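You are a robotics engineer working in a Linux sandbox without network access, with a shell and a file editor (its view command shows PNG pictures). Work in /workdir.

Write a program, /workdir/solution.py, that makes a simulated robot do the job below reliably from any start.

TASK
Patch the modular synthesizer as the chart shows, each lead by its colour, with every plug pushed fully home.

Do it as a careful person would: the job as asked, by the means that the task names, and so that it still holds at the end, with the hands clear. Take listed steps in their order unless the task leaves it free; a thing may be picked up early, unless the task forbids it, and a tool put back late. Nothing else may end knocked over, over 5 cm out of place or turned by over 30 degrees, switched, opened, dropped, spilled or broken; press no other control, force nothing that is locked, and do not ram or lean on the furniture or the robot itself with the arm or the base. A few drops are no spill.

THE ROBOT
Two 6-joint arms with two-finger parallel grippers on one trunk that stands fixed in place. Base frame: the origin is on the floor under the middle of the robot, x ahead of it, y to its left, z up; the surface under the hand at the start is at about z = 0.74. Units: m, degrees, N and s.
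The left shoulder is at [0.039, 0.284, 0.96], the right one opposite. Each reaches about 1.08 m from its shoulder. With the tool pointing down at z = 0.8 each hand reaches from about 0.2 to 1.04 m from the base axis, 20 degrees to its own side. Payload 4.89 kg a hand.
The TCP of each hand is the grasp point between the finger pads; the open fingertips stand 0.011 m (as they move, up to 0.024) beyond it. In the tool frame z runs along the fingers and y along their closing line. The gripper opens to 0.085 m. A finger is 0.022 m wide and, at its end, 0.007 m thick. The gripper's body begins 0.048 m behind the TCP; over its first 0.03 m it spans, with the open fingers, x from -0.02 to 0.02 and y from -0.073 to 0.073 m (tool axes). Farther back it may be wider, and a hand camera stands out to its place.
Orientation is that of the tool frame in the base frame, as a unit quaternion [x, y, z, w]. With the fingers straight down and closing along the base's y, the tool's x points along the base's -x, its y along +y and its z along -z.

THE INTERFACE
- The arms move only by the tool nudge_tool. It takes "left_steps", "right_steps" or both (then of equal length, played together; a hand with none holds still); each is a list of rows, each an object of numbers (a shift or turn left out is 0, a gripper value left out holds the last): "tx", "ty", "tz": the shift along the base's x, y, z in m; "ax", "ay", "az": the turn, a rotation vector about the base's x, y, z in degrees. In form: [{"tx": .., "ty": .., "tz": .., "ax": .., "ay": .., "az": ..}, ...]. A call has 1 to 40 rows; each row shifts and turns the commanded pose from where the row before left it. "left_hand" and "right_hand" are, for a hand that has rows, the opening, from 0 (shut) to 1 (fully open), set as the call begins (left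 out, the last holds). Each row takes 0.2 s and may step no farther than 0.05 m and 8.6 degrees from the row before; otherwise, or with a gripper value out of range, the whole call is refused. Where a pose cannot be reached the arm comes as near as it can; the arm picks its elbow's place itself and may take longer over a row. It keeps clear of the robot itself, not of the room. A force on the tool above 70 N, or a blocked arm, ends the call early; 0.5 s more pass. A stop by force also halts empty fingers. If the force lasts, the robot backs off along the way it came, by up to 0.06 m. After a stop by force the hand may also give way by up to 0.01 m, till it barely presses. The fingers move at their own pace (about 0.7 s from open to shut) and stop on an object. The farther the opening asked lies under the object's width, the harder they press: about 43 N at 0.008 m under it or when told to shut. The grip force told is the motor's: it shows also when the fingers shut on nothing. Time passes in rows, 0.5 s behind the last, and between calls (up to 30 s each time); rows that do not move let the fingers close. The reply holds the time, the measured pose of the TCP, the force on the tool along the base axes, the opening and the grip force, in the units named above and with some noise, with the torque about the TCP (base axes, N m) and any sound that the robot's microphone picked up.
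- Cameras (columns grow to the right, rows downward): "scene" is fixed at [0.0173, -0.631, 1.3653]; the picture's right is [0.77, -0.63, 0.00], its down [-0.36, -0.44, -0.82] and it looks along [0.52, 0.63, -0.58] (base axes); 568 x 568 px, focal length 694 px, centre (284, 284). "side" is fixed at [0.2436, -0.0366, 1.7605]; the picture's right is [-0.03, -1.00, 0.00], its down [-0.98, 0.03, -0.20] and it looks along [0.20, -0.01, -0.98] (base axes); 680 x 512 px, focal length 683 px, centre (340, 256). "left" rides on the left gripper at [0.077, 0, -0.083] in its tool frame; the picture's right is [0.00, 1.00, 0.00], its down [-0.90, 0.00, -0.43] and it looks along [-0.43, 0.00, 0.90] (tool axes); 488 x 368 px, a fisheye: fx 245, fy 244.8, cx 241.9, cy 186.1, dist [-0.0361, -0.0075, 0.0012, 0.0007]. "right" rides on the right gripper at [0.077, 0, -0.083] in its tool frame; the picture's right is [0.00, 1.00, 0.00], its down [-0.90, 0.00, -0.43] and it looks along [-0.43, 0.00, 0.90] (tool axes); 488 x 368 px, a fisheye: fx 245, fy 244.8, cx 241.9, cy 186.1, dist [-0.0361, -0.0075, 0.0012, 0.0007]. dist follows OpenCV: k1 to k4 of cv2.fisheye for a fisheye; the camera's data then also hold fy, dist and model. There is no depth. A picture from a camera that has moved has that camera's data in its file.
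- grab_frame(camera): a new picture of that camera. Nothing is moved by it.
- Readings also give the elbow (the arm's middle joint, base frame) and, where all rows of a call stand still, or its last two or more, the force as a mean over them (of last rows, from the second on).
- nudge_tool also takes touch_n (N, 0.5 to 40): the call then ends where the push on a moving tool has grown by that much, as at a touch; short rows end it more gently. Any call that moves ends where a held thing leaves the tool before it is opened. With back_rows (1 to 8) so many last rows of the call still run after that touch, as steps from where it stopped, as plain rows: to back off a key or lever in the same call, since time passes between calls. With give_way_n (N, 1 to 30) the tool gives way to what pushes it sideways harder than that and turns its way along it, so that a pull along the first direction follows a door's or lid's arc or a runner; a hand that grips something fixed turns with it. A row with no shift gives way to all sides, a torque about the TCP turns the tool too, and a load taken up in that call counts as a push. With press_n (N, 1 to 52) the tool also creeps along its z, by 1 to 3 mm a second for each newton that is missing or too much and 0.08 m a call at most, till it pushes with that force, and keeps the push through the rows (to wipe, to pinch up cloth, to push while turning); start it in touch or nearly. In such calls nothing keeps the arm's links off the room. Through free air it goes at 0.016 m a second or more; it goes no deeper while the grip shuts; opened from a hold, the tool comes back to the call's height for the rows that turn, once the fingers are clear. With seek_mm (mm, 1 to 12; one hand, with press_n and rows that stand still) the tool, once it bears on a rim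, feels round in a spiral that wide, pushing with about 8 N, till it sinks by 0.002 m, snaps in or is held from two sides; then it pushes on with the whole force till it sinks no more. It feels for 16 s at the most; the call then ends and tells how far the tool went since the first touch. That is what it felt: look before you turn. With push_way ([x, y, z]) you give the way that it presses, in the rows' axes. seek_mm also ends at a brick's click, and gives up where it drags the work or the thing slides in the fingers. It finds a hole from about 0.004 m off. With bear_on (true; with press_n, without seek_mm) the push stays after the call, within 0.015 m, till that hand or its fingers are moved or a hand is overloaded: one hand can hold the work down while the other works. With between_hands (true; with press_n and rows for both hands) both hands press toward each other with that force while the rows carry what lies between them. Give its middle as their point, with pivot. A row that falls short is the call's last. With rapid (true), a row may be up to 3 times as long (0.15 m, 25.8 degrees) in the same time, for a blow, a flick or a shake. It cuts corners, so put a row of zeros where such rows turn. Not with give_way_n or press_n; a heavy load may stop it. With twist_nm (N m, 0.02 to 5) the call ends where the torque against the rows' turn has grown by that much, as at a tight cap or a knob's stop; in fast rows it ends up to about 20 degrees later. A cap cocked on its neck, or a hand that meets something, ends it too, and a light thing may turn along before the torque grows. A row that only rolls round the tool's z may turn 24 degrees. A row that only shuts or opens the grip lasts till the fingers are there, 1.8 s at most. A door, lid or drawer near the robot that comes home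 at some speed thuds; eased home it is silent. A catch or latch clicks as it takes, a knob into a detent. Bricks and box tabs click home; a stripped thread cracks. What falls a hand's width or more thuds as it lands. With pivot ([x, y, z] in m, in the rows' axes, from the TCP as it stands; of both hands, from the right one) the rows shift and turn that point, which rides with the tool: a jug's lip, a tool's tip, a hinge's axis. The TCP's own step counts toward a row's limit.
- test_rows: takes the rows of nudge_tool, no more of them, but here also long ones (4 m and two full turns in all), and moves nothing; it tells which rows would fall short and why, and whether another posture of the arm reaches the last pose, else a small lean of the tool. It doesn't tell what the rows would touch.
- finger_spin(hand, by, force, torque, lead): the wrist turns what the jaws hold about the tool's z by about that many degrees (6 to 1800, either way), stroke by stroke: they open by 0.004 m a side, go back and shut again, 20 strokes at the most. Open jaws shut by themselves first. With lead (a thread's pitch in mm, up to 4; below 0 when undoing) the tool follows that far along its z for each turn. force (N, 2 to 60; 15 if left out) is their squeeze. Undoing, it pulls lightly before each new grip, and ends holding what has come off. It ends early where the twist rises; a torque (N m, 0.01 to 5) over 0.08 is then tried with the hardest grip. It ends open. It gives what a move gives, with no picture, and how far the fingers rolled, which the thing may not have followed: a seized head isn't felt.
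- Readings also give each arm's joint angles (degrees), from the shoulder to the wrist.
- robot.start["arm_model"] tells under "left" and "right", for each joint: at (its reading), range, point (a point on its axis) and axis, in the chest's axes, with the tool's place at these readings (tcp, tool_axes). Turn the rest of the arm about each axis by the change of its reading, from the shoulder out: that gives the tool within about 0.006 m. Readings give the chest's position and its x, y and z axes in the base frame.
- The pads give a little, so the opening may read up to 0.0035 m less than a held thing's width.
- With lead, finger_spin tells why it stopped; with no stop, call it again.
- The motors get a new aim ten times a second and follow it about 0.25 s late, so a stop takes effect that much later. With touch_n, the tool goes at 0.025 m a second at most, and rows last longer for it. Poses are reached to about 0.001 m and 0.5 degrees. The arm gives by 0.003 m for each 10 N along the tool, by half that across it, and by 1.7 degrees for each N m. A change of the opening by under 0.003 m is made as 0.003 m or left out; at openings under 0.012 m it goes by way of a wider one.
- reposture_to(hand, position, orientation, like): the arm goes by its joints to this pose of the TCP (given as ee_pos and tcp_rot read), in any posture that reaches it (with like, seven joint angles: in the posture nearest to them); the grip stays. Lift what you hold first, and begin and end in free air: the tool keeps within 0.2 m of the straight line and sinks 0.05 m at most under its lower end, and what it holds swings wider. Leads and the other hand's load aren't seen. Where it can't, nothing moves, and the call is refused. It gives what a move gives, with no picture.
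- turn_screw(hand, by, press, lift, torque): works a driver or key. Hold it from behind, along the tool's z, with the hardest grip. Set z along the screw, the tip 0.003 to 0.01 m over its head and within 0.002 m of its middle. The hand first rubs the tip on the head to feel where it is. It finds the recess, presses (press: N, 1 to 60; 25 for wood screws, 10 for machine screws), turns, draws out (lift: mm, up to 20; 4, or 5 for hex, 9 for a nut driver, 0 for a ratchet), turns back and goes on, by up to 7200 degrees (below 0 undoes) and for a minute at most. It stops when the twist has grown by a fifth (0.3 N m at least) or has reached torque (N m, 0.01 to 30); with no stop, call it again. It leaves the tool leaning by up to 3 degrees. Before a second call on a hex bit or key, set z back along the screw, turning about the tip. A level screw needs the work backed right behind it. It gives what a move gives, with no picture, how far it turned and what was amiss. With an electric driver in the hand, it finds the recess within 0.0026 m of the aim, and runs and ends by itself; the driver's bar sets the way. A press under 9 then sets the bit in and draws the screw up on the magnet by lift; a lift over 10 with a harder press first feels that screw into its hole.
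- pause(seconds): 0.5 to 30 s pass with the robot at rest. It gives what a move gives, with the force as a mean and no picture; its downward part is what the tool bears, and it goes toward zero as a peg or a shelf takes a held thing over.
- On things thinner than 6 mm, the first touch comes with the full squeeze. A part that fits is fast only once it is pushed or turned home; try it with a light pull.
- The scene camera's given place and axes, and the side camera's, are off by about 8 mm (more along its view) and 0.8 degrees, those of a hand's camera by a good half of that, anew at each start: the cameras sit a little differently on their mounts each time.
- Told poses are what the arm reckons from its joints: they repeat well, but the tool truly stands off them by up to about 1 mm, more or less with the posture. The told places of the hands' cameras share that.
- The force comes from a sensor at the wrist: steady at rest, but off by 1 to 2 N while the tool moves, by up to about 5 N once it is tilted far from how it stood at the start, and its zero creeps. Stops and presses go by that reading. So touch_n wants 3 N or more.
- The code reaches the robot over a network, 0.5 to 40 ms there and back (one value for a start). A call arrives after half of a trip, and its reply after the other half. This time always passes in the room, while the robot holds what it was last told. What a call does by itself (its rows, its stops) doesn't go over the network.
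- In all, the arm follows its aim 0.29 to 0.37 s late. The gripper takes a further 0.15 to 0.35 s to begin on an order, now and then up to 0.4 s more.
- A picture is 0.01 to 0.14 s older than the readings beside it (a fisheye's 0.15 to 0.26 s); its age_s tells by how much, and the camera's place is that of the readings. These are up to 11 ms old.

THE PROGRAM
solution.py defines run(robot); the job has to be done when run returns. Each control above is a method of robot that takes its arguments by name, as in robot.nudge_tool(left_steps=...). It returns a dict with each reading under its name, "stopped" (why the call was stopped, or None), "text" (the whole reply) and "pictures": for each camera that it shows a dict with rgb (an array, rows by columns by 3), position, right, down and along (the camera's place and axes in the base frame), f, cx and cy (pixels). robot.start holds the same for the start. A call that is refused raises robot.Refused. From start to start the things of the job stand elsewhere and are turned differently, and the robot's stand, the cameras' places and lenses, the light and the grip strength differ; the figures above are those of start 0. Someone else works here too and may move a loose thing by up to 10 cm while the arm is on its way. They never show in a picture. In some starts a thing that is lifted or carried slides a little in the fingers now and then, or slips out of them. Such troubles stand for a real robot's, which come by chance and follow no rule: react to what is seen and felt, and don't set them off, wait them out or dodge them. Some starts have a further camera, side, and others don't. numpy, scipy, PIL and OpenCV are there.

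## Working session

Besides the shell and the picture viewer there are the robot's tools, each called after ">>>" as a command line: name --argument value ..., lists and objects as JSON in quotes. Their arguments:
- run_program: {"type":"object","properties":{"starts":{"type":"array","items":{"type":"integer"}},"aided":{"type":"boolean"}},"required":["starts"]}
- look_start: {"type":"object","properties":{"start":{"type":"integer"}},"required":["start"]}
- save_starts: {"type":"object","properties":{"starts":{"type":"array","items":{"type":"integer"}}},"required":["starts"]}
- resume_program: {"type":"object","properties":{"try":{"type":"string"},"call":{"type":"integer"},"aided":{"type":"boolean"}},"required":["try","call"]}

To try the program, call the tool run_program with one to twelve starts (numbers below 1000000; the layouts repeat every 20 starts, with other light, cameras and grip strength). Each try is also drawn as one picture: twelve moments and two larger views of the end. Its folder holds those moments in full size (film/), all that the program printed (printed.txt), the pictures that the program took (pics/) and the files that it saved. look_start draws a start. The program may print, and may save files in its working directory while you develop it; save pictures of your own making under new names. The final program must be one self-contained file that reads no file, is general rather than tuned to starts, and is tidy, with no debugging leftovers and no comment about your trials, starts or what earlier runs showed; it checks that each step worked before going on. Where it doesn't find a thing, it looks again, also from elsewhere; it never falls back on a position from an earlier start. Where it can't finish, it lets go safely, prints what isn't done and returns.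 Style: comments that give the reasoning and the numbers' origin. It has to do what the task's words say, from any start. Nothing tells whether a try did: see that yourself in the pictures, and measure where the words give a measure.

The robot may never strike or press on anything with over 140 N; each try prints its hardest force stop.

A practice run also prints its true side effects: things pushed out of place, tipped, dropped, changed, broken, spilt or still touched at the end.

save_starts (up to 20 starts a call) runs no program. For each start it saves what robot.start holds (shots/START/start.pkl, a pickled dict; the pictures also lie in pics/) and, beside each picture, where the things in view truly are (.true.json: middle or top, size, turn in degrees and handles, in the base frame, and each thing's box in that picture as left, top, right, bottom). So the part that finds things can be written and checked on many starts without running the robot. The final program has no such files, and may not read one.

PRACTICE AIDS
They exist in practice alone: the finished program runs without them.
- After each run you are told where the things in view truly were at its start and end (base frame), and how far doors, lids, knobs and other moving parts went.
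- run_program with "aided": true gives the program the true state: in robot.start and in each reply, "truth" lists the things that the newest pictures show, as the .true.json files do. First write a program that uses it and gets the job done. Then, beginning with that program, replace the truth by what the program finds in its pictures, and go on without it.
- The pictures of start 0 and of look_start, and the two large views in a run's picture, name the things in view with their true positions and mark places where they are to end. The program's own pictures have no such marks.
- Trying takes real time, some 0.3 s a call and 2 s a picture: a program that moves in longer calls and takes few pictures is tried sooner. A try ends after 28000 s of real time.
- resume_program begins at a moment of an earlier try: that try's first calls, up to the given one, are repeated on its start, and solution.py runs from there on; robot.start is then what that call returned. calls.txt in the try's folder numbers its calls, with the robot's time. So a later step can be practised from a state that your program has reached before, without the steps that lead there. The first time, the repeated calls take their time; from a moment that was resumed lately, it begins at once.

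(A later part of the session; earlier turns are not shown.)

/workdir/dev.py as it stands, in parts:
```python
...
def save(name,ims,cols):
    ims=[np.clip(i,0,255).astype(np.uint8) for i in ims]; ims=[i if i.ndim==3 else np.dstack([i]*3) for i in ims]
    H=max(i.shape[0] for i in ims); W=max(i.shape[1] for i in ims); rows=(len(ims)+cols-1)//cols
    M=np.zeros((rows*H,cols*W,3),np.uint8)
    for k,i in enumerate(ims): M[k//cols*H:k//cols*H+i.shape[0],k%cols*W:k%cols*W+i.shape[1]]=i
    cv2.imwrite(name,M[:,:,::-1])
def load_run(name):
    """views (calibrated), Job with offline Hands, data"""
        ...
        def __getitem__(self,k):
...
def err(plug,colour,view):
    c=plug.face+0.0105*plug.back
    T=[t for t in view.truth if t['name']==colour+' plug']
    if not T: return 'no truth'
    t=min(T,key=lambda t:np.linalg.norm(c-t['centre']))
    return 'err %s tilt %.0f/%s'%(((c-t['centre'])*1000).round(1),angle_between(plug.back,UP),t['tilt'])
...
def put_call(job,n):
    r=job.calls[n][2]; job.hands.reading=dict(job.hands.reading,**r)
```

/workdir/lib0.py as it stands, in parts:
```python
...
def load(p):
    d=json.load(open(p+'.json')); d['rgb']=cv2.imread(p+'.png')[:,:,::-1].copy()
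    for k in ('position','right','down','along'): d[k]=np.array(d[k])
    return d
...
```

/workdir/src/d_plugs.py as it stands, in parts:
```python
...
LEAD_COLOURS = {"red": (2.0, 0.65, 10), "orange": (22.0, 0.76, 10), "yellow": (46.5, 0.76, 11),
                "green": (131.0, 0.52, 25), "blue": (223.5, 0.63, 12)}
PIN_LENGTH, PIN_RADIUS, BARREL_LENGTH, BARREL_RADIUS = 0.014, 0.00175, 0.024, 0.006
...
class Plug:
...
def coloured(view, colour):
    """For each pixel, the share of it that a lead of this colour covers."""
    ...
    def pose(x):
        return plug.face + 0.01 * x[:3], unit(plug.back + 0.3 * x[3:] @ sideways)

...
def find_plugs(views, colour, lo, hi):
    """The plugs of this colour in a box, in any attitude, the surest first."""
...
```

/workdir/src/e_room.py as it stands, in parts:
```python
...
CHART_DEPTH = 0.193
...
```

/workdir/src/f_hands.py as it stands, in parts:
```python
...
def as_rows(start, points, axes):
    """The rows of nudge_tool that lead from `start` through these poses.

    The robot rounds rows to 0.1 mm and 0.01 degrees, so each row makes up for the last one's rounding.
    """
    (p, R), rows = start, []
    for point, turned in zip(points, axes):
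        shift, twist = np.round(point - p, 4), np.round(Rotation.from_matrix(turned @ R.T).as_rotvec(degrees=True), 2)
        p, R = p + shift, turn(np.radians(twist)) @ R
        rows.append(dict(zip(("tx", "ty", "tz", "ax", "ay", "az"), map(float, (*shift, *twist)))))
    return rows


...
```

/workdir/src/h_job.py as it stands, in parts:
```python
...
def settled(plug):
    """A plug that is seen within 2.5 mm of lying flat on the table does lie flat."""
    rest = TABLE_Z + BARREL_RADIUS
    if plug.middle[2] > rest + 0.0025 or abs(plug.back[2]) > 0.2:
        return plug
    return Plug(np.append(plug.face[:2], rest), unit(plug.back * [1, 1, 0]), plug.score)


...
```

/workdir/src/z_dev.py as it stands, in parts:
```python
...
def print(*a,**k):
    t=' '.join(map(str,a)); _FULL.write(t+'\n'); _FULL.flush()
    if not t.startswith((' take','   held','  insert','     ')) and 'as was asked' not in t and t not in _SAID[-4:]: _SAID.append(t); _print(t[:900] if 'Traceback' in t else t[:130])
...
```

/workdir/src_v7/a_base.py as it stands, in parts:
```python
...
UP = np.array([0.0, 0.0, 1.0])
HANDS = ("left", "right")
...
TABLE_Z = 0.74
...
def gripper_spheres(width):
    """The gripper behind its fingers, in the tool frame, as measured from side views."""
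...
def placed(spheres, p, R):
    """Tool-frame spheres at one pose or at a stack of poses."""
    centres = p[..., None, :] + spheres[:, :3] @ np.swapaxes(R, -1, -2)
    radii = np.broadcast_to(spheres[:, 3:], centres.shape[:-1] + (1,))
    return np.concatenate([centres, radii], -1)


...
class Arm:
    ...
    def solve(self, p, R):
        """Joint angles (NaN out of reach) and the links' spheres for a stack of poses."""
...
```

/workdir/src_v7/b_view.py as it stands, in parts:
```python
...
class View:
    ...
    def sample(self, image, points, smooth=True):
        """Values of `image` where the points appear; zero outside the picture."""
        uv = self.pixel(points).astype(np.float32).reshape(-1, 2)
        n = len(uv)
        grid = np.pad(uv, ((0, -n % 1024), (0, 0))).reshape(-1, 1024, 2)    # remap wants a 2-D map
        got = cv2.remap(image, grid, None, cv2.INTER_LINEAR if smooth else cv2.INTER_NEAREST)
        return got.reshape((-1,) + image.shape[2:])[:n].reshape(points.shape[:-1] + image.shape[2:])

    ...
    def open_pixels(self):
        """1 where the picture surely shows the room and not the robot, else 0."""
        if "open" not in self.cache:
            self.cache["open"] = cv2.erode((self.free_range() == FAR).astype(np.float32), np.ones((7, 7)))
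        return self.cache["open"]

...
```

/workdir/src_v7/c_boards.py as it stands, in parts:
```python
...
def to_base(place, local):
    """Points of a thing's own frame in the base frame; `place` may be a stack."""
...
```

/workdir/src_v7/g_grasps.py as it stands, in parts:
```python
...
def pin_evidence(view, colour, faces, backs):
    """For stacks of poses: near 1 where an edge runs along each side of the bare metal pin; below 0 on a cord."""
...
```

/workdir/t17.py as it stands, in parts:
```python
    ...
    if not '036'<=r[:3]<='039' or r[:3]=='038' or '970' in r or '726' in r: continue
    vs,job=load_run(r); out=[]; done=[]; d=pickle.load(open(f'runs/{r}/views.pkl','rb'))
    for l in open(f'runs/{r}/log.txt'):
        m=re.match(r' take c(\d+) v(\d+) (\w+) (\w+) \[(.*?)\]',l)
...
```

View /workdir/v/a.png

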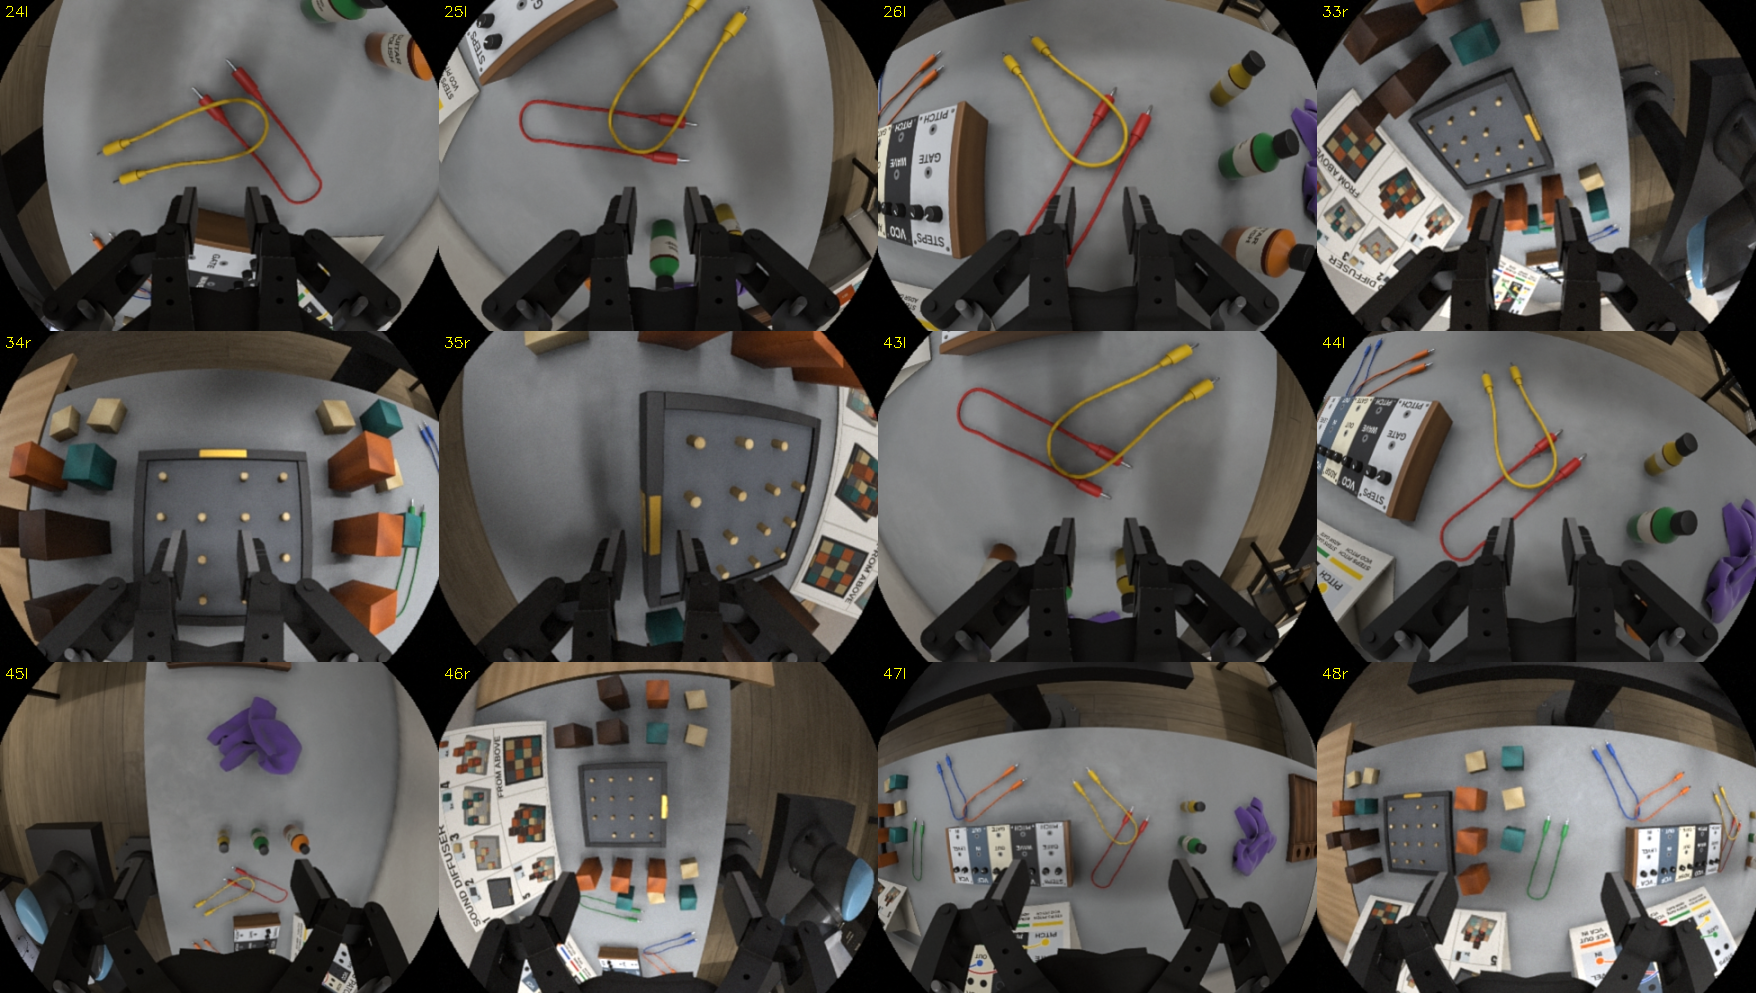

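View /workdir/runs/042_start605/film.png

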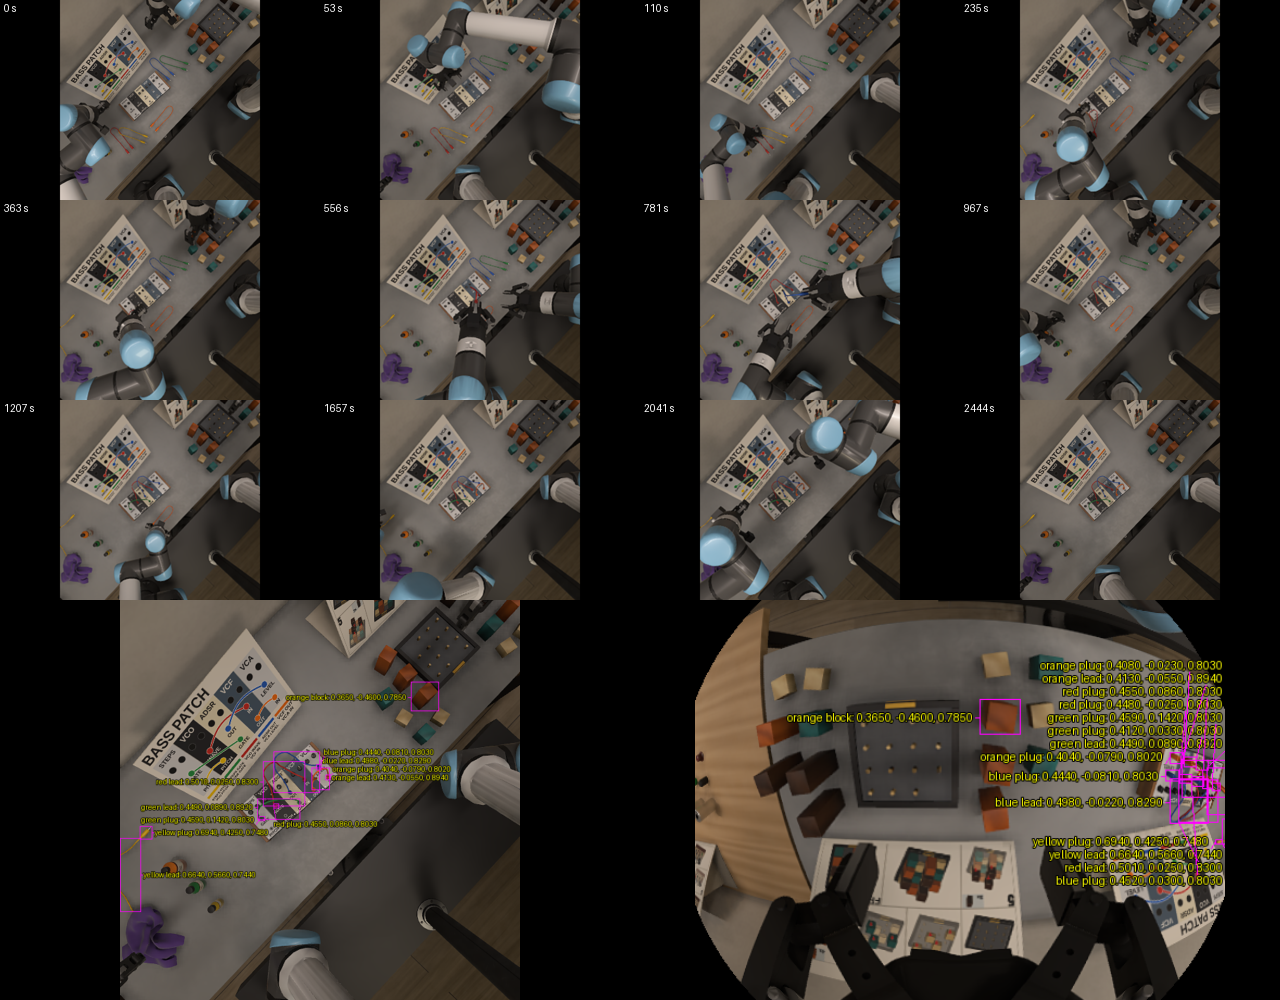

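```bash
cd /workdir; cat > t12.py <<'E'
from dev import *
ims=[]
for r,c in (('042_start726',282),('042_start31',216),('042_start605',151)):
    vs,job=load_run(r); k=[i for i in range(len(vs)) if list.__getitem__(vs,i)['call']>c][0]
    X,Y=np.meshgrid(np.arange(0.15,0.95,0.002),np.arange(0.75,-0.45,-0.002),indexing='ij'); P=np.stack([X,Y,0*X+0.743],-1)[::-1]; out=np.zeros(P.shape)
    for j in (4,5,2,3,0):
        v=vs[k+j]; ok=(v.sample(v.open_pixels(),P)>0.9)&(((P[...,1]>(0.3 if j==0 else -0.02)) if v.hand=='left' else (P[...,1]<=-0.02))|(j>=4)); out[ok]=v.sample(v.rgb,P)[ok]*125
    out=np.clip(out,0,255).astype(np.uint8); px=lambda q:(int((0.75-q[1])/0.002),int((0.95-q[0])/0.002))
    h='right' if '726' in r else 'left'
    b=np.array(job.calls[c][2][h+'_ee_pos']); a=np.array(job.calls[c-2][2][h+'_ee_pos']); print(a,b,job.chart)
    cv2.line(out,px(b),px(a),(255,0,255),1); cv2.circle(out,px(b),5,(255,0,255),2); ims.append(out)
save('v/a.png',ims,3)
H=job.hands
for c in (918,976,1019):
    put_call(job,c); p,R=H.pose('left'); S=np.concatenate([H.arms['left'].solve(p[None],R[None])[1][0],placed(gripper_spheres(0.03),p,R)]); print(p,(S[:,0]+S[:,3]).max(),(S[:,1]+S[:,3]).max())
runs=json.load(open('v/layout_runs.json'))
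for s,r in runs.items():
    d=pickle.load(open(f'runs/{r}/views.pkl','rb')); ch=d['chart']; 
    vs,job=load_run(r); H=job.hands; m=0
    for c in job.calls or []:
        if c and c[0]=='nudge_tool':
            H.reading=c[2]
            for h in HANDS:
                if h+'_steps' in c[1]:
                    p,R=H.pose(h); S=np.concatenate([H.arms[h].solve(p[None],R[None])[1][0],placed(gripper_spheres(0.03),p,R)]); m=max(m,np.nanmax(S[:,0]+S[:,3]))
    print(s,ch.round(2),'back %.2f'%to_base(ch,[[CHART_DEPTH,.21,0],[CHART_DEPTH,-.21,0]])[:,0].max(),'arm max x %.2f'%m)
E
python3 t12.py
```

```text
[0.5241 0.2998 1.2193] [0.6455 0.3    0.782 ] [0.6895 0.0135 5.    ]
[0.3996 0.4964 1.2194] [0.3998 0.377  0.7803] [ 0.7375  0.0495 10.    ]
[0.6997 0.5564 1.2203] [0.6999 0.4369 0.7794] [0.6085 0.0135 5.    ]
[0.7448 0.4353 0.8369] 0.8948041922160471 0.637997774288726
[0.7442 0.4554 0.8357] 0.8956720009034399 0.6837034587739017
[0.7434 0.4834 0.8272] 0.8949678654665573 0.7411023862280395
12 [  0.69  -0.13 -12.  ] back 0.92 arm max x 0.76
13 [0.66 0.19 0.  ] back 0.85 arm max x 0.74
18 [  0.62   0.07 -19.  ] back 0.88 arm max x 0.66
3 [  0.59   0.06 -15.  ] back 0.83 arm max x 0.72
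6 [0.69 0.01 5.  ] back 0.90 arm max x 0.88
8 [ 0.73 -0.06  4.  ] back 0.94 arm max x 0.74
0 [0.67 0.02 0.  ] back 0.86 arm max x 0.74
1 [ 0.61 -0.05  5.  ] back 0.82 arm max x 0.73
2 [ 0.71 -0.05 -4.  ] back 0.91 arm max x 0.80
5 [0.61 0.02 5.  ] back 0.82 arm max x 0.74
11 [ 0.74  0.05 10.  ] back 0.96 arm max x 0.82
15 [ 0.8   0.15 -2.  ] back 1.00 arm max x 0.87
7 [0.72 0.02 0.  ] back 0.91 arm max x 0.83
9 [ 0.75  0.01 -1.  ] back 0.95 arm max x 0.80
16 [ 0.67  0.05 -9.  ] back 0.89 arm max x 0.71
17 [ 0.63 -0.1  15.  ] back 0.87 arm max x 0.70
19 [  0.63   0.   -15.  ] back 0.87 arm max x 0.75
4 [ 0.71 -0.06  9.  ] back 0.93 arm max x 0.80
10 [  0.68   0.06 -10.  ] back 0.90 arm max x 0.67
14 [0.74 0.1  1.  ] back 0.93 arm max x 0.86
```

View /workdir/v/a.png

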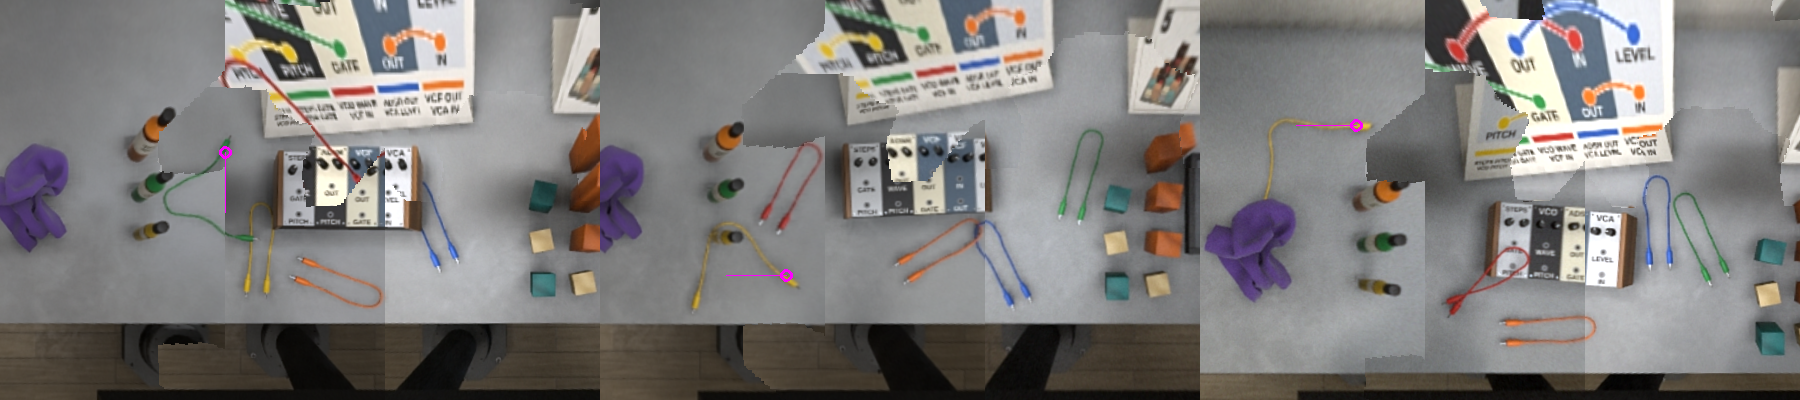

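```bash
cd /workdir; cat > t16.py <<'E'
from dev import *
import re
def cord_length(view,colour,plug):
    pieces,_=ndimage.label(ndimage.maximum_filter(coloured(view,colour)>0.5,7))
    own=view.sample(pieces.astype(np.float32),plug.face+np.array([[0.02],[0.03]])*plug.back,False).max()
    if not own: return 0
    rays=view.rays()[(pieces==own)&(coloured(view,colour)>0.5)]
    return np.linalg.norm(view.eye+rays*np.linalg.norm(plug.middle-view.eye)-plug.face,axis=1).max()
def covering(views,plug,others):
    s=np.arange(-PIN_LENGTH,BARREL_LENGTH,0.001)[:,None]
    spots=plug.face+s*plug.back+np.where(s<-0.003,0.003,0.007)*UP
    return {o:int((np.median([v.sample(coloured(v,o),spots) for v in views],axis=0)>0.5).sum()) for o in others}
def report(r,close,col,p):
    for q in find_plugs(close,col,p-[.12,.12,.02],p+[.12,.12,.03]):
        if q.score<0.55: continue
        q=settled(q); e=err(q,col,close[0]); ok='no' not in e and np.abs(np.array(e[5:e.index(']')].split(),float)).max()<5
        cov={k:v for k,v in covering(close,q,[c for c in LEAD_COLOURS if c!=col]).items() if v}
        L=sorted(round(float(cord_length(v,col,q)),3) for v in close); pin=np.mean([pin_evidence(v,col,q.face[None],q.back[None])[0] for v in close])
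        ALL.append((ok,L[-1],pin))
        if not ok or cov or L[-1]<0.09 or pin<0.15: print(r,col,ok,q.face.round(3),'%.2f'%q.score,L,'pin %.2f'%pin,cov,flush=True)
ALL=[]
vs,job=load_run('042_start31'); report('31',vs[33:35],'yellow',np.array([0.452,-0.491,0.761]))
print([(q.middle.round(3),round(q.score,2)) for q in find_plugs(vs[27:33],'yellow',(0.1,-0.7,TABLE_Z+.002),(0.9,0.7,TABLE_Z+.07))])
for s,r in json.load(open('v/layout_runs.json')).items():
    if s=='10': r='042_start970'
    vs,job=load_run(r); done=[]
    for l in open(f'runs/{r}/log.txt'):
        m=re.match(r' take c\d+ v(\d+) (\w+) \w+ \[(.*?)\]',l)
        if m and m[2] not in done:
            k=int(m[1]); p=np.array(m[3].split(),float); done.append(m[2])
            if p[2]<0.76: report(r,vs[k-3:k],m[2],p)
A=np.array(ALL); print(len(A),np.percentile(A[A[:,0]>0,1:],[0,2,10,50],axis=0))
E
python3 t16.py
```

```text
31 yellow False [ 0.452 -0.491  0.761] 0.92 [0.042, 0.05] pin -0.12 {}
[(array([ 0.449, -0.505,  0.766]), 0.77), (array([0.442, 0.282, 0.746]), 0.73), (array([0.418, 0.313, 0.746]), 0.68), (array([0.735, 0.234, 0.79 ]), 0.41), (array([0.744, 0.235, 0.782]), 0.33), (array([0.745, 0.206, 0.785]), 0.21), (array([0.478, 0.512, 0.752]), 0.2)]
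036_start12 red True [0.441 0.263 0.746] 0.99 [0.129, 0.15, 0.151] pin 0.08 {}
036_start12 green True [ 0.378 -0.354  0.746] 0.99 [0.085, 0.149, 0.156] pin 0.14 {}
039_start483 yellow False [ 0.35  -0.59   0.759] 0.98 [0.049, 0.049, 0.05] pin -0.07 {}
039_start726 red True [0.494 0.356 0.746] 0.99 [0.092, 0.149, 0.18] pin 0.13 {}
039_start726 blue True [ 0.416 -0.125  0.746] 0.99 [0.071, 0.075, 0.077] pin 0.20 {'green': 4}
039_start726 blue True [ 0.432 -0.162  0.746] 0.72 [0.132, 0.133, 0.169] pin 0.31 {'green': 3}
039_start726 orange True [0.42  0.15  0.746] 0.95 [0.12, 0.128, 0.171] pin 0.14 {}
039_start848 orange False [ 0.276 -0.144  0.746] 0.57 [0.0, 0.191, 0.196] pin 0.04 {}
039_start605 yellow False [0.315 0.247 0.731] 0.55 [0.081, 0.102, 0.106] pin -0.25 {}
037_start31 red False [0.503 0.387 0.746] 0.73 [0.056, 0.128, 0.142] pin -0.54 {'orange': 1, 'yellow': 4}
036_start15 red True [0.558 0.452 0.746] 0.99 [0.102, 0.139, 0.149] pin 0.15 {}
037_start16 red True [0.409 0.293 0.746] 0.99 [0.087, 0.134, 0.143] pin 0.13 {}
037_start16 red True [0.421 0.331 0.746] 0.99 [0.128, 0.155, 0.175] pin 0.11 {}
037_start16 orange True [0.385 0.094 0.746] 0.99 [0.118, 0.127, 0.132] pin 0.09 {}
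037_start16 orange True [0.35  0.114 0.746] 0.99 [0.128, 0.131, 0.143] pin 0.13 {}
037_start17 yellow True [0.319 0.158 0.746] 0.99 [0.117, 0.13, 0.158] pin 0.14 {}
037_start19 green True [ 0.245 -0.227  0.746] 0.99 [0.071, 0.131, 0.161] pin 0.10 {}
037_start19 yellow True [0.435 0.213 0.746] 0.99 [0.088, 0.15, 0.158] pin 0.12 {}
037_start19 yellow True [0.453 0.249 0.746] 0.99 [0.093, 0.126, 0.154] pin 0.10 {}
030_start14 orange True [0.345 0.052 0.746] 0.83 [0.081, 0.134, 0.167] pin 0.15 {}
199 [[0.077  0.0759]
 [0.1194 0.1041]
 [0.1403 0.1816]
 [0.154  0.3395]]
```

```bash
cd /workdir && wc -l src/* && cat t16.py
```

```text
   182 src/a_base.py
   114 src/b_view.py
   213 src/c_boards.py
   191 src/d_plugs.py
    32 src/dev_hands.py
   123 src/e_room.py
   239 src/f_hands.py
   147 src/g_grasps.py
   614 src/h_job.py
    18 src/x_exp.py
   107 src/z_dev.py
  1980 total
from dev import *
import re
def cord_length(view,colour,plug):
    pieces,_=ndimage.label(ndimage.maximum_filter(coloured(view,colour)>0.5,7))
    own=view.sample(pieces.astype(np.float32),plug.face+np.array([[0.02],[0.03]])*plug.back,False).max()
    if not own: return 0
    rays=view.rays()[(pieces==own)&(coloured(view,colour)>0.5)]
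    return np.linalg.norm(view.eye+rays*np.linalg.norm(plug.middle-view.eye)-plug.face,axis=1).max()
def covering(views,plug,others):
    s=np.arange(-PIN_LENGTH,BARREL_LENGTH,0.001)[:,None]
    spots=plug.face+s*plug.back+np.where(s<-0.003,0.003,0.007)*UP
    return {o:int((np.median([v.sample(coloured(v,o),spots) for v in views],axis=0)>0.5).sum()) for o in others}
def report(r,close,col,p):
    for q in find_plugs(close,col,p-[.12,.12,.02],p+[.12,.12,.03]):
        if q.score<0.55: continue
        q=settled(q); e=err(q,col,close[0]); ok='no' not in e and np.abs(np.array(e[5:e.index(']')].split(),float)).max()<5
        cov={k:v for k,v in covering(close,q,[c for c in LEAD_COLOURS if c!=col]).items() if v}
        L=sorted(round(float(cord_length(v,col,q)),3) for v in close); pin=np.mean([pin_evidence(v,col,q.face[None],q.back[None])[0] for v in close])
        ALL.append((ok,L[-1],pin))
        if not ok or cov or L[-1]<0.09 or pin<0.15: print(r,col,ok,q.face.round(3),'%.2f'%q.score,L,'pin %.2f'%pin,cov,flush=True)
ALL=[]
vs,job=load_run('042_start31'); report('31',vs[33:35],'yellow',np.array([0.452,-0.491,0.761]))
print([(q.middle.round(3),round(q.score,2)) for q in find_plugs(vs[27:33],'yellow',(0.1,-0.7,TABLE_Z+.002),(0.9,0.7,TABLE_Z+.07))])
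for s,r in json.load(open('v/layout_runs.json')).items():
    if s=='10': r='042_start970'
    vs,job=load_run(r); done=[]
    for l in open(f'runs/{r}/log.txt'):
        m=re.match(r' take c\d+ v(\d+) (\w+) \w+ \[(.*?)\]',l)
        if m and m[2] not in done:
            k=int(m[1]); p=np.array(m[3].split(),float); done.append(m[2])
            if p[2]<0.76: report(r,vs[k-3:k],m[2],p)
A=np.array(ALL); print(len(A),np.percentile(A[A[:,0]>0,1:],[0,2,10,50],axis=0))
```

```bash
cd /workdir && cat src/a_*.py src/b_*.py
```

```text
import cv2
import numpy as np
from scipy import ndimage, optimize
from scipy.spatial import cKDTree
from scipy.spatial.transform import Rotation

UP = np.array([0.0, 0.0, 1.0])
HANDS = ("left", "right")
OTHER = {"left": "right", "right": "left"}
SIDE = {"left": 1.0, "right": -1.0}     # sign of y on the hand's own side
TABLE_Z = 0.74
FULL_OPEN = 0.085
NO_SPHERES = np.zeros((0, 4))


def unit(v):
    return v / np.linalg.norm(v, axis=-1, keepdims=True)


def heading(degrees):
    """The level unit vector at this angle from the base's x."""
    a = np.radians(degrees)
    return np.stack([np.cos(a), np.sin(a), 0.0 * a], -1)


def turn(rotvec):
    return Rotation.from_rotvec(rotvec).as_matrix()


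def angle_between(a, b):
    return np.degrees(np.arccos(np.clip(unit(a) @ unit(b), -1, 1)))


def aim(yaw, lean):
    """Tool axes with the fingers leaning from straight down toward `yaw`.

    The camera rides on the side that faces away from `yaw`.
    """
    down = np.diag([-1.0, 1.0, -1.0])
    return turn(np.multiply.outer(np.radians(yaw), UP)) @ turn([0, -np.radians(lean), 0]) @ down


def ramp(x, zero, one):
    return np.clip((x - zero) / (one - zero), 0.0, 1.0)


def search(score, middle, spread, step):
    """The best point within `spread` of `middle` and its score: a grid, then ever finer ones round the best."""
    def grid(centre, half, step):
        axes = [c + s * np.arange(-round(h / s), round(h / s) + 1) for c, h, s in zip(centre, half, step)]
        return np.stack(np.meshgrid(*axes), -1).reshape(-1, len(axes))

    points, step = grid(middle, spread, step), np.array(step)
    for keep in (24, 8, 3, 1):
        scores = np.concatenate([score(points[k:k + 4000]) for k in range(0, len(points), 4000)])
        best, step = points[np.argsort(-scores)[:keep]], step / 2
        points = np.concatenate([grid(point, step, step) for point in best])
    return best[0], float(scores.max())


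# ---------------------------------------------------------------- robot shape

def finger_reach(width):
    """How far the fingertips stand beyond the TCP: they swing on 57 mm links."""
    return 0.024 - 0.057 + np.sqrt(0.057 ** 2 - (width / 2 - 0.005) ** 2)


def finger_boxes(width):
    """The two fingers as (low corner, high corner) in the tool frame."""
    tip, inner = finger_reach(width), width / 2
    return [(np.array([-0.011, y, tip - 0.044]), np.array([0.011, y + 0.013, tip]))
            for y in (inner, -inner - 0.013)]


def chain(a, b, radius, count):
    """Spheres (x, y, z, radius) from a to b; a and b may be stacks of points."""
    t = np.linspace(0, 1, count)[:, None]
    centres = np.asarray(a)[..., None, :] * (1 - t) + np.asarray(b)[..., None, :] * t
    return np.concatenate([centres, np.full(centres.shape[:-1] + (1,), radius)], -1)


def gripper_spheres(width):
    """The gripper behind its fingers, in the tool frame, as measured from side views."""
    tip, half, opened = finger_reach(width), width / 2, width / FULL_OPEN
    parts = [chain([0, -0.022, -0.070], [0, 0.022, -0.070], 0.024, 3),         # palm
             chain([0, 0, -0.110], [0, 0, -0.240], 0.040, 6),                   # motor and wrist
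             chain([-0.043, 0, -0.092], [-0.043, 0, -0.112], 0.026, 2),         # box at its back
             chain([0.082, 0, -0.098], [0.082, 0, -0.098], 0.023, 1)]           # camera
    for s in (1, -1):
        knuckle = [0, s * (0.057 + 0.010 * opened), -0.067 - 0.019 * opened]
        parts.append(chain([0, s * (half + 0.022), tip - 0.051], knuckle, 0.013, 5))
        parts.append(chain([0, s * (half + 0.004), tip - 0.050], [0, s * 0.013, -0.060], 0.016, 3))
    return np.concatenate(parts)


def finger_points(width):
    """Points on the fingers' outlines, as spheres of no size."""
    grids = [np.stack(np.meshgrid(*map(np.linspace, lo, hi, (3, 2, 4))), -1).reshape(-1, 3)
             for lo, hi in finger_boxes(width)]
    return np.pad(np.concatenate(grids), ((0, 0), (0, 1)))


def placed(spheres, p, R):
    """Tool-frame spheres at one pose or at a stack of poses."""
    centres = p[..., None, :] + spheres[:, :3] @ np.swapaxes(R, -1, -2)
    radii = np.broadcast_to(spheres[:, 3:], centres.shape[:-1] + (1,))
    return np.concatenate([centres, radii], -1)


def sphere_gaps(spheres, others):
    """For each sphere, the gap to the nearest of the others."""
    apart = np.linalg.norm(spheres[..., :, None, :3] - others[..., None, :, :3], axis=-1)
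    return (apart - others[..., None, :, 3]).min(-1, initial=np.inf) - spheres[..., 3]


UPPER_ARM, FROM_WRIST = np.s_[:6], np.s_[14:]       # among the spheres of an arm


class Arm:
    """Closed-form kinematics of one arm, in the elbow-up posture that it starts in."""

    def __init__(self, model, chest):
        point, axis = np.array(model["point"]) + chest, np.array(model["axis"])
        tcp, across = np.array(model["tcp"]) + chest, axis[1]

        def in_plane(v):
            return np.linalg.norm(v - (v @ across) * across)

        wrist = point[5] + ((tcp - point[5]) @ axis[5]) * axis[5]
        self.base, self.sense = point[0], np.sign(axis[0][2])
        self.offset = (wrist - self.base) @ across
        self.upper, self.fore = in_plane(point[3] - point[1]), in_plane(point[4] - point[3])
        self.link, self.tool = np.linalg.norm(wrist - point[5]), np.linalg.norm(tcp - wrist)
        self.limits = np.delete(np.array(model["range"]), 2, 0)     # the third entry is no joint

    def solve(self, p, R):
        """Joint angles (NaN out of reach) and the links' spheres for a stack of poses."""
        x, z = R[..., 0], R[..., 2]
        wrist = p - self.tool * z
        d = wrist - self.base
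        with np.errstate(invalid="ignore"):
            swing = np.arctan2(d[:, 1], d[:, 0]) - np.arcsin(self.offset / np.hypot(d[:, 0], d[:, 1]))
            out = np.stack([np.cos(swing), np.sin(swing), 0 * swing], -1)
            across = np.cross(UP, out)
            link = unit(np.cross(z, across))
            cuff = wrist - self.link * link
            r, h = ((cuff - self.base) * out).sum(-1), cuff[:, 2] - self.base[2]
            bend = np.arccos((r * r + h * h - self.upper ** 2 - self.fore ** 2) / (2 * self.upper * self.fore))
        lift = np.arctan2(r, h) - np.arctan2(self.fore * np.sin(bend), self.upper + self.fore * np.cos(bend))
        pitch = lift + bend + np.arctan2(link[:, 2], (link * out).sum(-1))
        tilt = np.pi / 2 - self.sense * np.arcsin((z * across).sum(-1))
        roll = -self.sense * np.arctan2((np.cross(link, x) * z).sum(-1), -(link * x).sum(-1))
        joints = np.degrees(np.stack([self.sense * swing, lift, bend, pitch, tilt, roll], -1))
        elbow = self.base + self.upper * (np.sin(lift)[:, None] * out + np.cos(lift)[:, None] * UP)
        aside = self.offset * across
        spheres = np.concatenate([chain(self.base + aside, elbow + aside, 0.062, 6),
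                                  chain(elbow, cuff - aside, 0.055, 8),
                                  chain(cuff - 1.2 * aside, cuff, 0.050, 4),
                                  chain(cuff - 0.02 * link, wrist, 0.050, 4),
                                  chain(wrist - 0.02 * z, wrist, 0.048, 2)], 1)
        return joints, spheres

    def slack(self, joints):
        """Degrees left to the nearest joint stop; a near-straight elbow counts as one."""
        room = np.minimum(joints - self.limits[:, 0], self.limits[:, 1] - joints).min(-1)
        return np.nan_to_num(np.minimum(room, joints[:, 2] - 15), nan=-90.0)


def poses_between(start, goal, count):
    """Poses evenly spaced on the straight move from `start` to `goal`, without the start itself."""
    t = np.arange(1, count + 1)[:, None] / count
    rotvec = Rotation.from_matrix(goal[1] @ start[1].T).as_rotvec()
    return start[0] + t * (goal[0] - start[0]), turn(t * rotvec) @ start[1]


def poses_along(start, goals, step, degrees):
    """Poses on straight moves through `goals`, at most `step` and `degrees` apart."""
    legs = []
    for a, b in zip([start] + goals, goals):
        angle = np.degrees(Rotation.from_matrix(b[1] @ a[1].T).magnitude())
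        legs.append(poses_between(a, b, int(max(np.linalg.norm(b[0] - a[0]) / step, angle / degrees)) + 1))
    return tuple(np.concatenate(part) for part in zip(*legs))


# -------------------------------------------------------------------- cameras

FAR = 10.0


class Lens:
    """What belongs to one hand's camera: its fisheye model, mounting error and colour cast."""

    def __init__(self, picture):
        self.focal = np.array([picture["f"], picture.get("fy", picture["f"])])
        self.centre = np.array([picture["cx"], picture["cy"]])
        self.k = np.array(picture.get("dist", np.zeros(4)))
        self.mount = np.zeros(6)        # rotation vector and shift, in the camera's axes
        self.gain = np.ones(3, np.float32)
        rows, cols = picture["rgb"].shape[:2]
        m = (np.stack(np.meshgrid(np.arange(cols), np.arange(rows)), -1) - self.centre) / self.focal
        radius = np.maximum(np.linalg.norm(m, axis=-1), 1e-9)
        table = np.linspace(0, 1.5, 1500)
        theta = np.interp(radius, self.distort(table), table)
        self.rays = np.dstack([m * (np.sin(theta) / radius)[..., None], np.cos(theta)])
        self.lit = radius < 1.02        # the fisheye's image circle; the corners are black

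    def distort(self, theta):
        t = theta * theta
        return theta * (1 + t * (self.k[0] + t * (self.k[1] + t * (self.k[2] + t * self.k[3]))))

    def pixel(self, q):
        r = np.maximum(np.hypot(q[..., 0], q[..., 1]), 1e-9)
        theta = np.minimum(np.arctan2(r, q[..., 2]), 1.5)
        return q[..., :2] * (self.distort(theta) / r)[..., None] * self.focal + self.centre


class View:
    """One picture of a hand's camera, with the shape of the robot when it was taken."""

    def __init__(self, hand, picture, lens, grippers, links):
        self.hand, self.lens, self.raw = hand, lens, picture["rgb"]
        self.grippers, self.links = grippers, links     # {hand: (p, R, width)}, other arm's spheres
        u, _, vt = np.linalg.svd(np.array([picture[k] for k in ("right", "down", "along")]).T)
        self.told = (np.array(picture["position"]), u @ vt)
        self.wobble = np.zeros(6)       # the arm's own error in this picture, once the panel has shown it
        self.refresh()

    def refresh(self):
        """Apply the lens's present calibration."""
        self.eye, self.axes = self.mounted(self.lens.mount + self.wobble)
        self.rgb = self.raw.astype(np.float32) * self.lens.gain
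        self.cache = {}

    def mounted(self, error):
        eye, axes = self.told
        return eye + axes @ error[3:], axes @ turn(error[:3])

    def pixel(self, points):
        return self.lens.pixel((points - self.eye) @ self.axes)

    def rays(self, window=np.s_[:, :]):
        return self.lens.rays[window] @ self.axes.T

    def sample(self, image, points, smooth=True):
        """Values of `image` where the points appear; zero outside the picture."""
        uv = self.pixel(points).astype(np.float32).reshape(-1, 2)
        n = len(uv)
        grid = np.pad(uv, ((0, -n % 1024), (0, 0))).reshape(-1, 1024, 2)    # remap wants a 2-D map
        got = cv2.remap(image, grid, None, cv2.INTER_LINEAR if smooth else cv2.INTER_NEAREST)
        return got.reshape((-1,) + image.shape[2:])[:n].reshape(points.shape[:-1] + image.shape[2:])

    def free_range(self):
        """How far each pixel sees before it meets the robot; zero in the black corners."""
        if "range" not in self.cache:
            rays = self.rays(np.s_[::2, ::2]).astype(np.float32)
            depth = np.where(self.lens.lit[::2, ::2], FAR, 0.0)
            spheres = [self.links]
            for p, R, width in self.grippers.values():
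                body = placed(gripper_spheres(width), p, R)
                spheres.append(body[np.linalg.norm(body[:, :3] - self.eye, axis=1) > body[:, 3] + 0.008])
                for lo, hi in finger_boxes(width):
                    depth = np.minimum(depth, box_depth((self.eye - p) @ R, rays @ R, lo - 0.0005, hi + 0.0005))
            spheres = np.concatenate(spheres)
            distances = np.linalg.norm(spheres[:, :3] - self.eye, axis=1)
            cones = np.sqrt(1 - np.minimum((spheres[:, 3] + 0.003) / distances, 1) ** 2)
            hit = rays @ unit(spheres[:, :3] - self.eye).T.astype(np.float32) > cones
            depth = np.minimum(depth, np.where(hit, (distances - spheres[:, 3]).astype(np.float32), FAR).min(-1))
            size = self.raw.shape[1::-1]
            self.cache["range"] = cv2.resize(depth.astype(np.float32), size, interpolation=cv2.INTER_NEAREST)
        return self.cache["range"]

    def open_pixels(self):
        """1 where the picture surely shows the room and not the robot, else 0."""
        if "open" not in self.cache:
            self.cache["open"] = cv2.erode((self.free_range() == FAR).astype(np.float32), np.ones((7, 7)))
        return self.cache["open"]

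    def sees(self, points):
        return self.sample(self.free_range(), points, False) > np.linalg.norm(points - self.eye, axis=-1)


def box_depth(origin, rays, lo, hi):
    """Distance along each ray to an axis-aligned box; infinite where it misses."""
    with np.errstate(divide="ignore", invalid="ignore"):
        a, b = (lo - origin) / rays, (hi - origin) / rays
    enter, leave = np.minimum(a, b).max(-1), np.maximum(a, b).min(-1)
    return np.where((enter <= leave) & (leave > 0), enter, np.inf)


def balance_colours(lens, views):
    """Set the gains that make the grey table, most of any overhead picture, neutral."""
    pixels = np.concatenate([v.raw[v.open_pixels() > 0] for v in views]).astype(np.float32)
    level = np.median(pixels, axis=0)
    for spread in (0.3, 0.15):
        level = np.median(pixels[np.abs(pixels / level - 1).max(1) < spread], axis=0)
    lens.gain = (1 / level).astype(np.float32)
```

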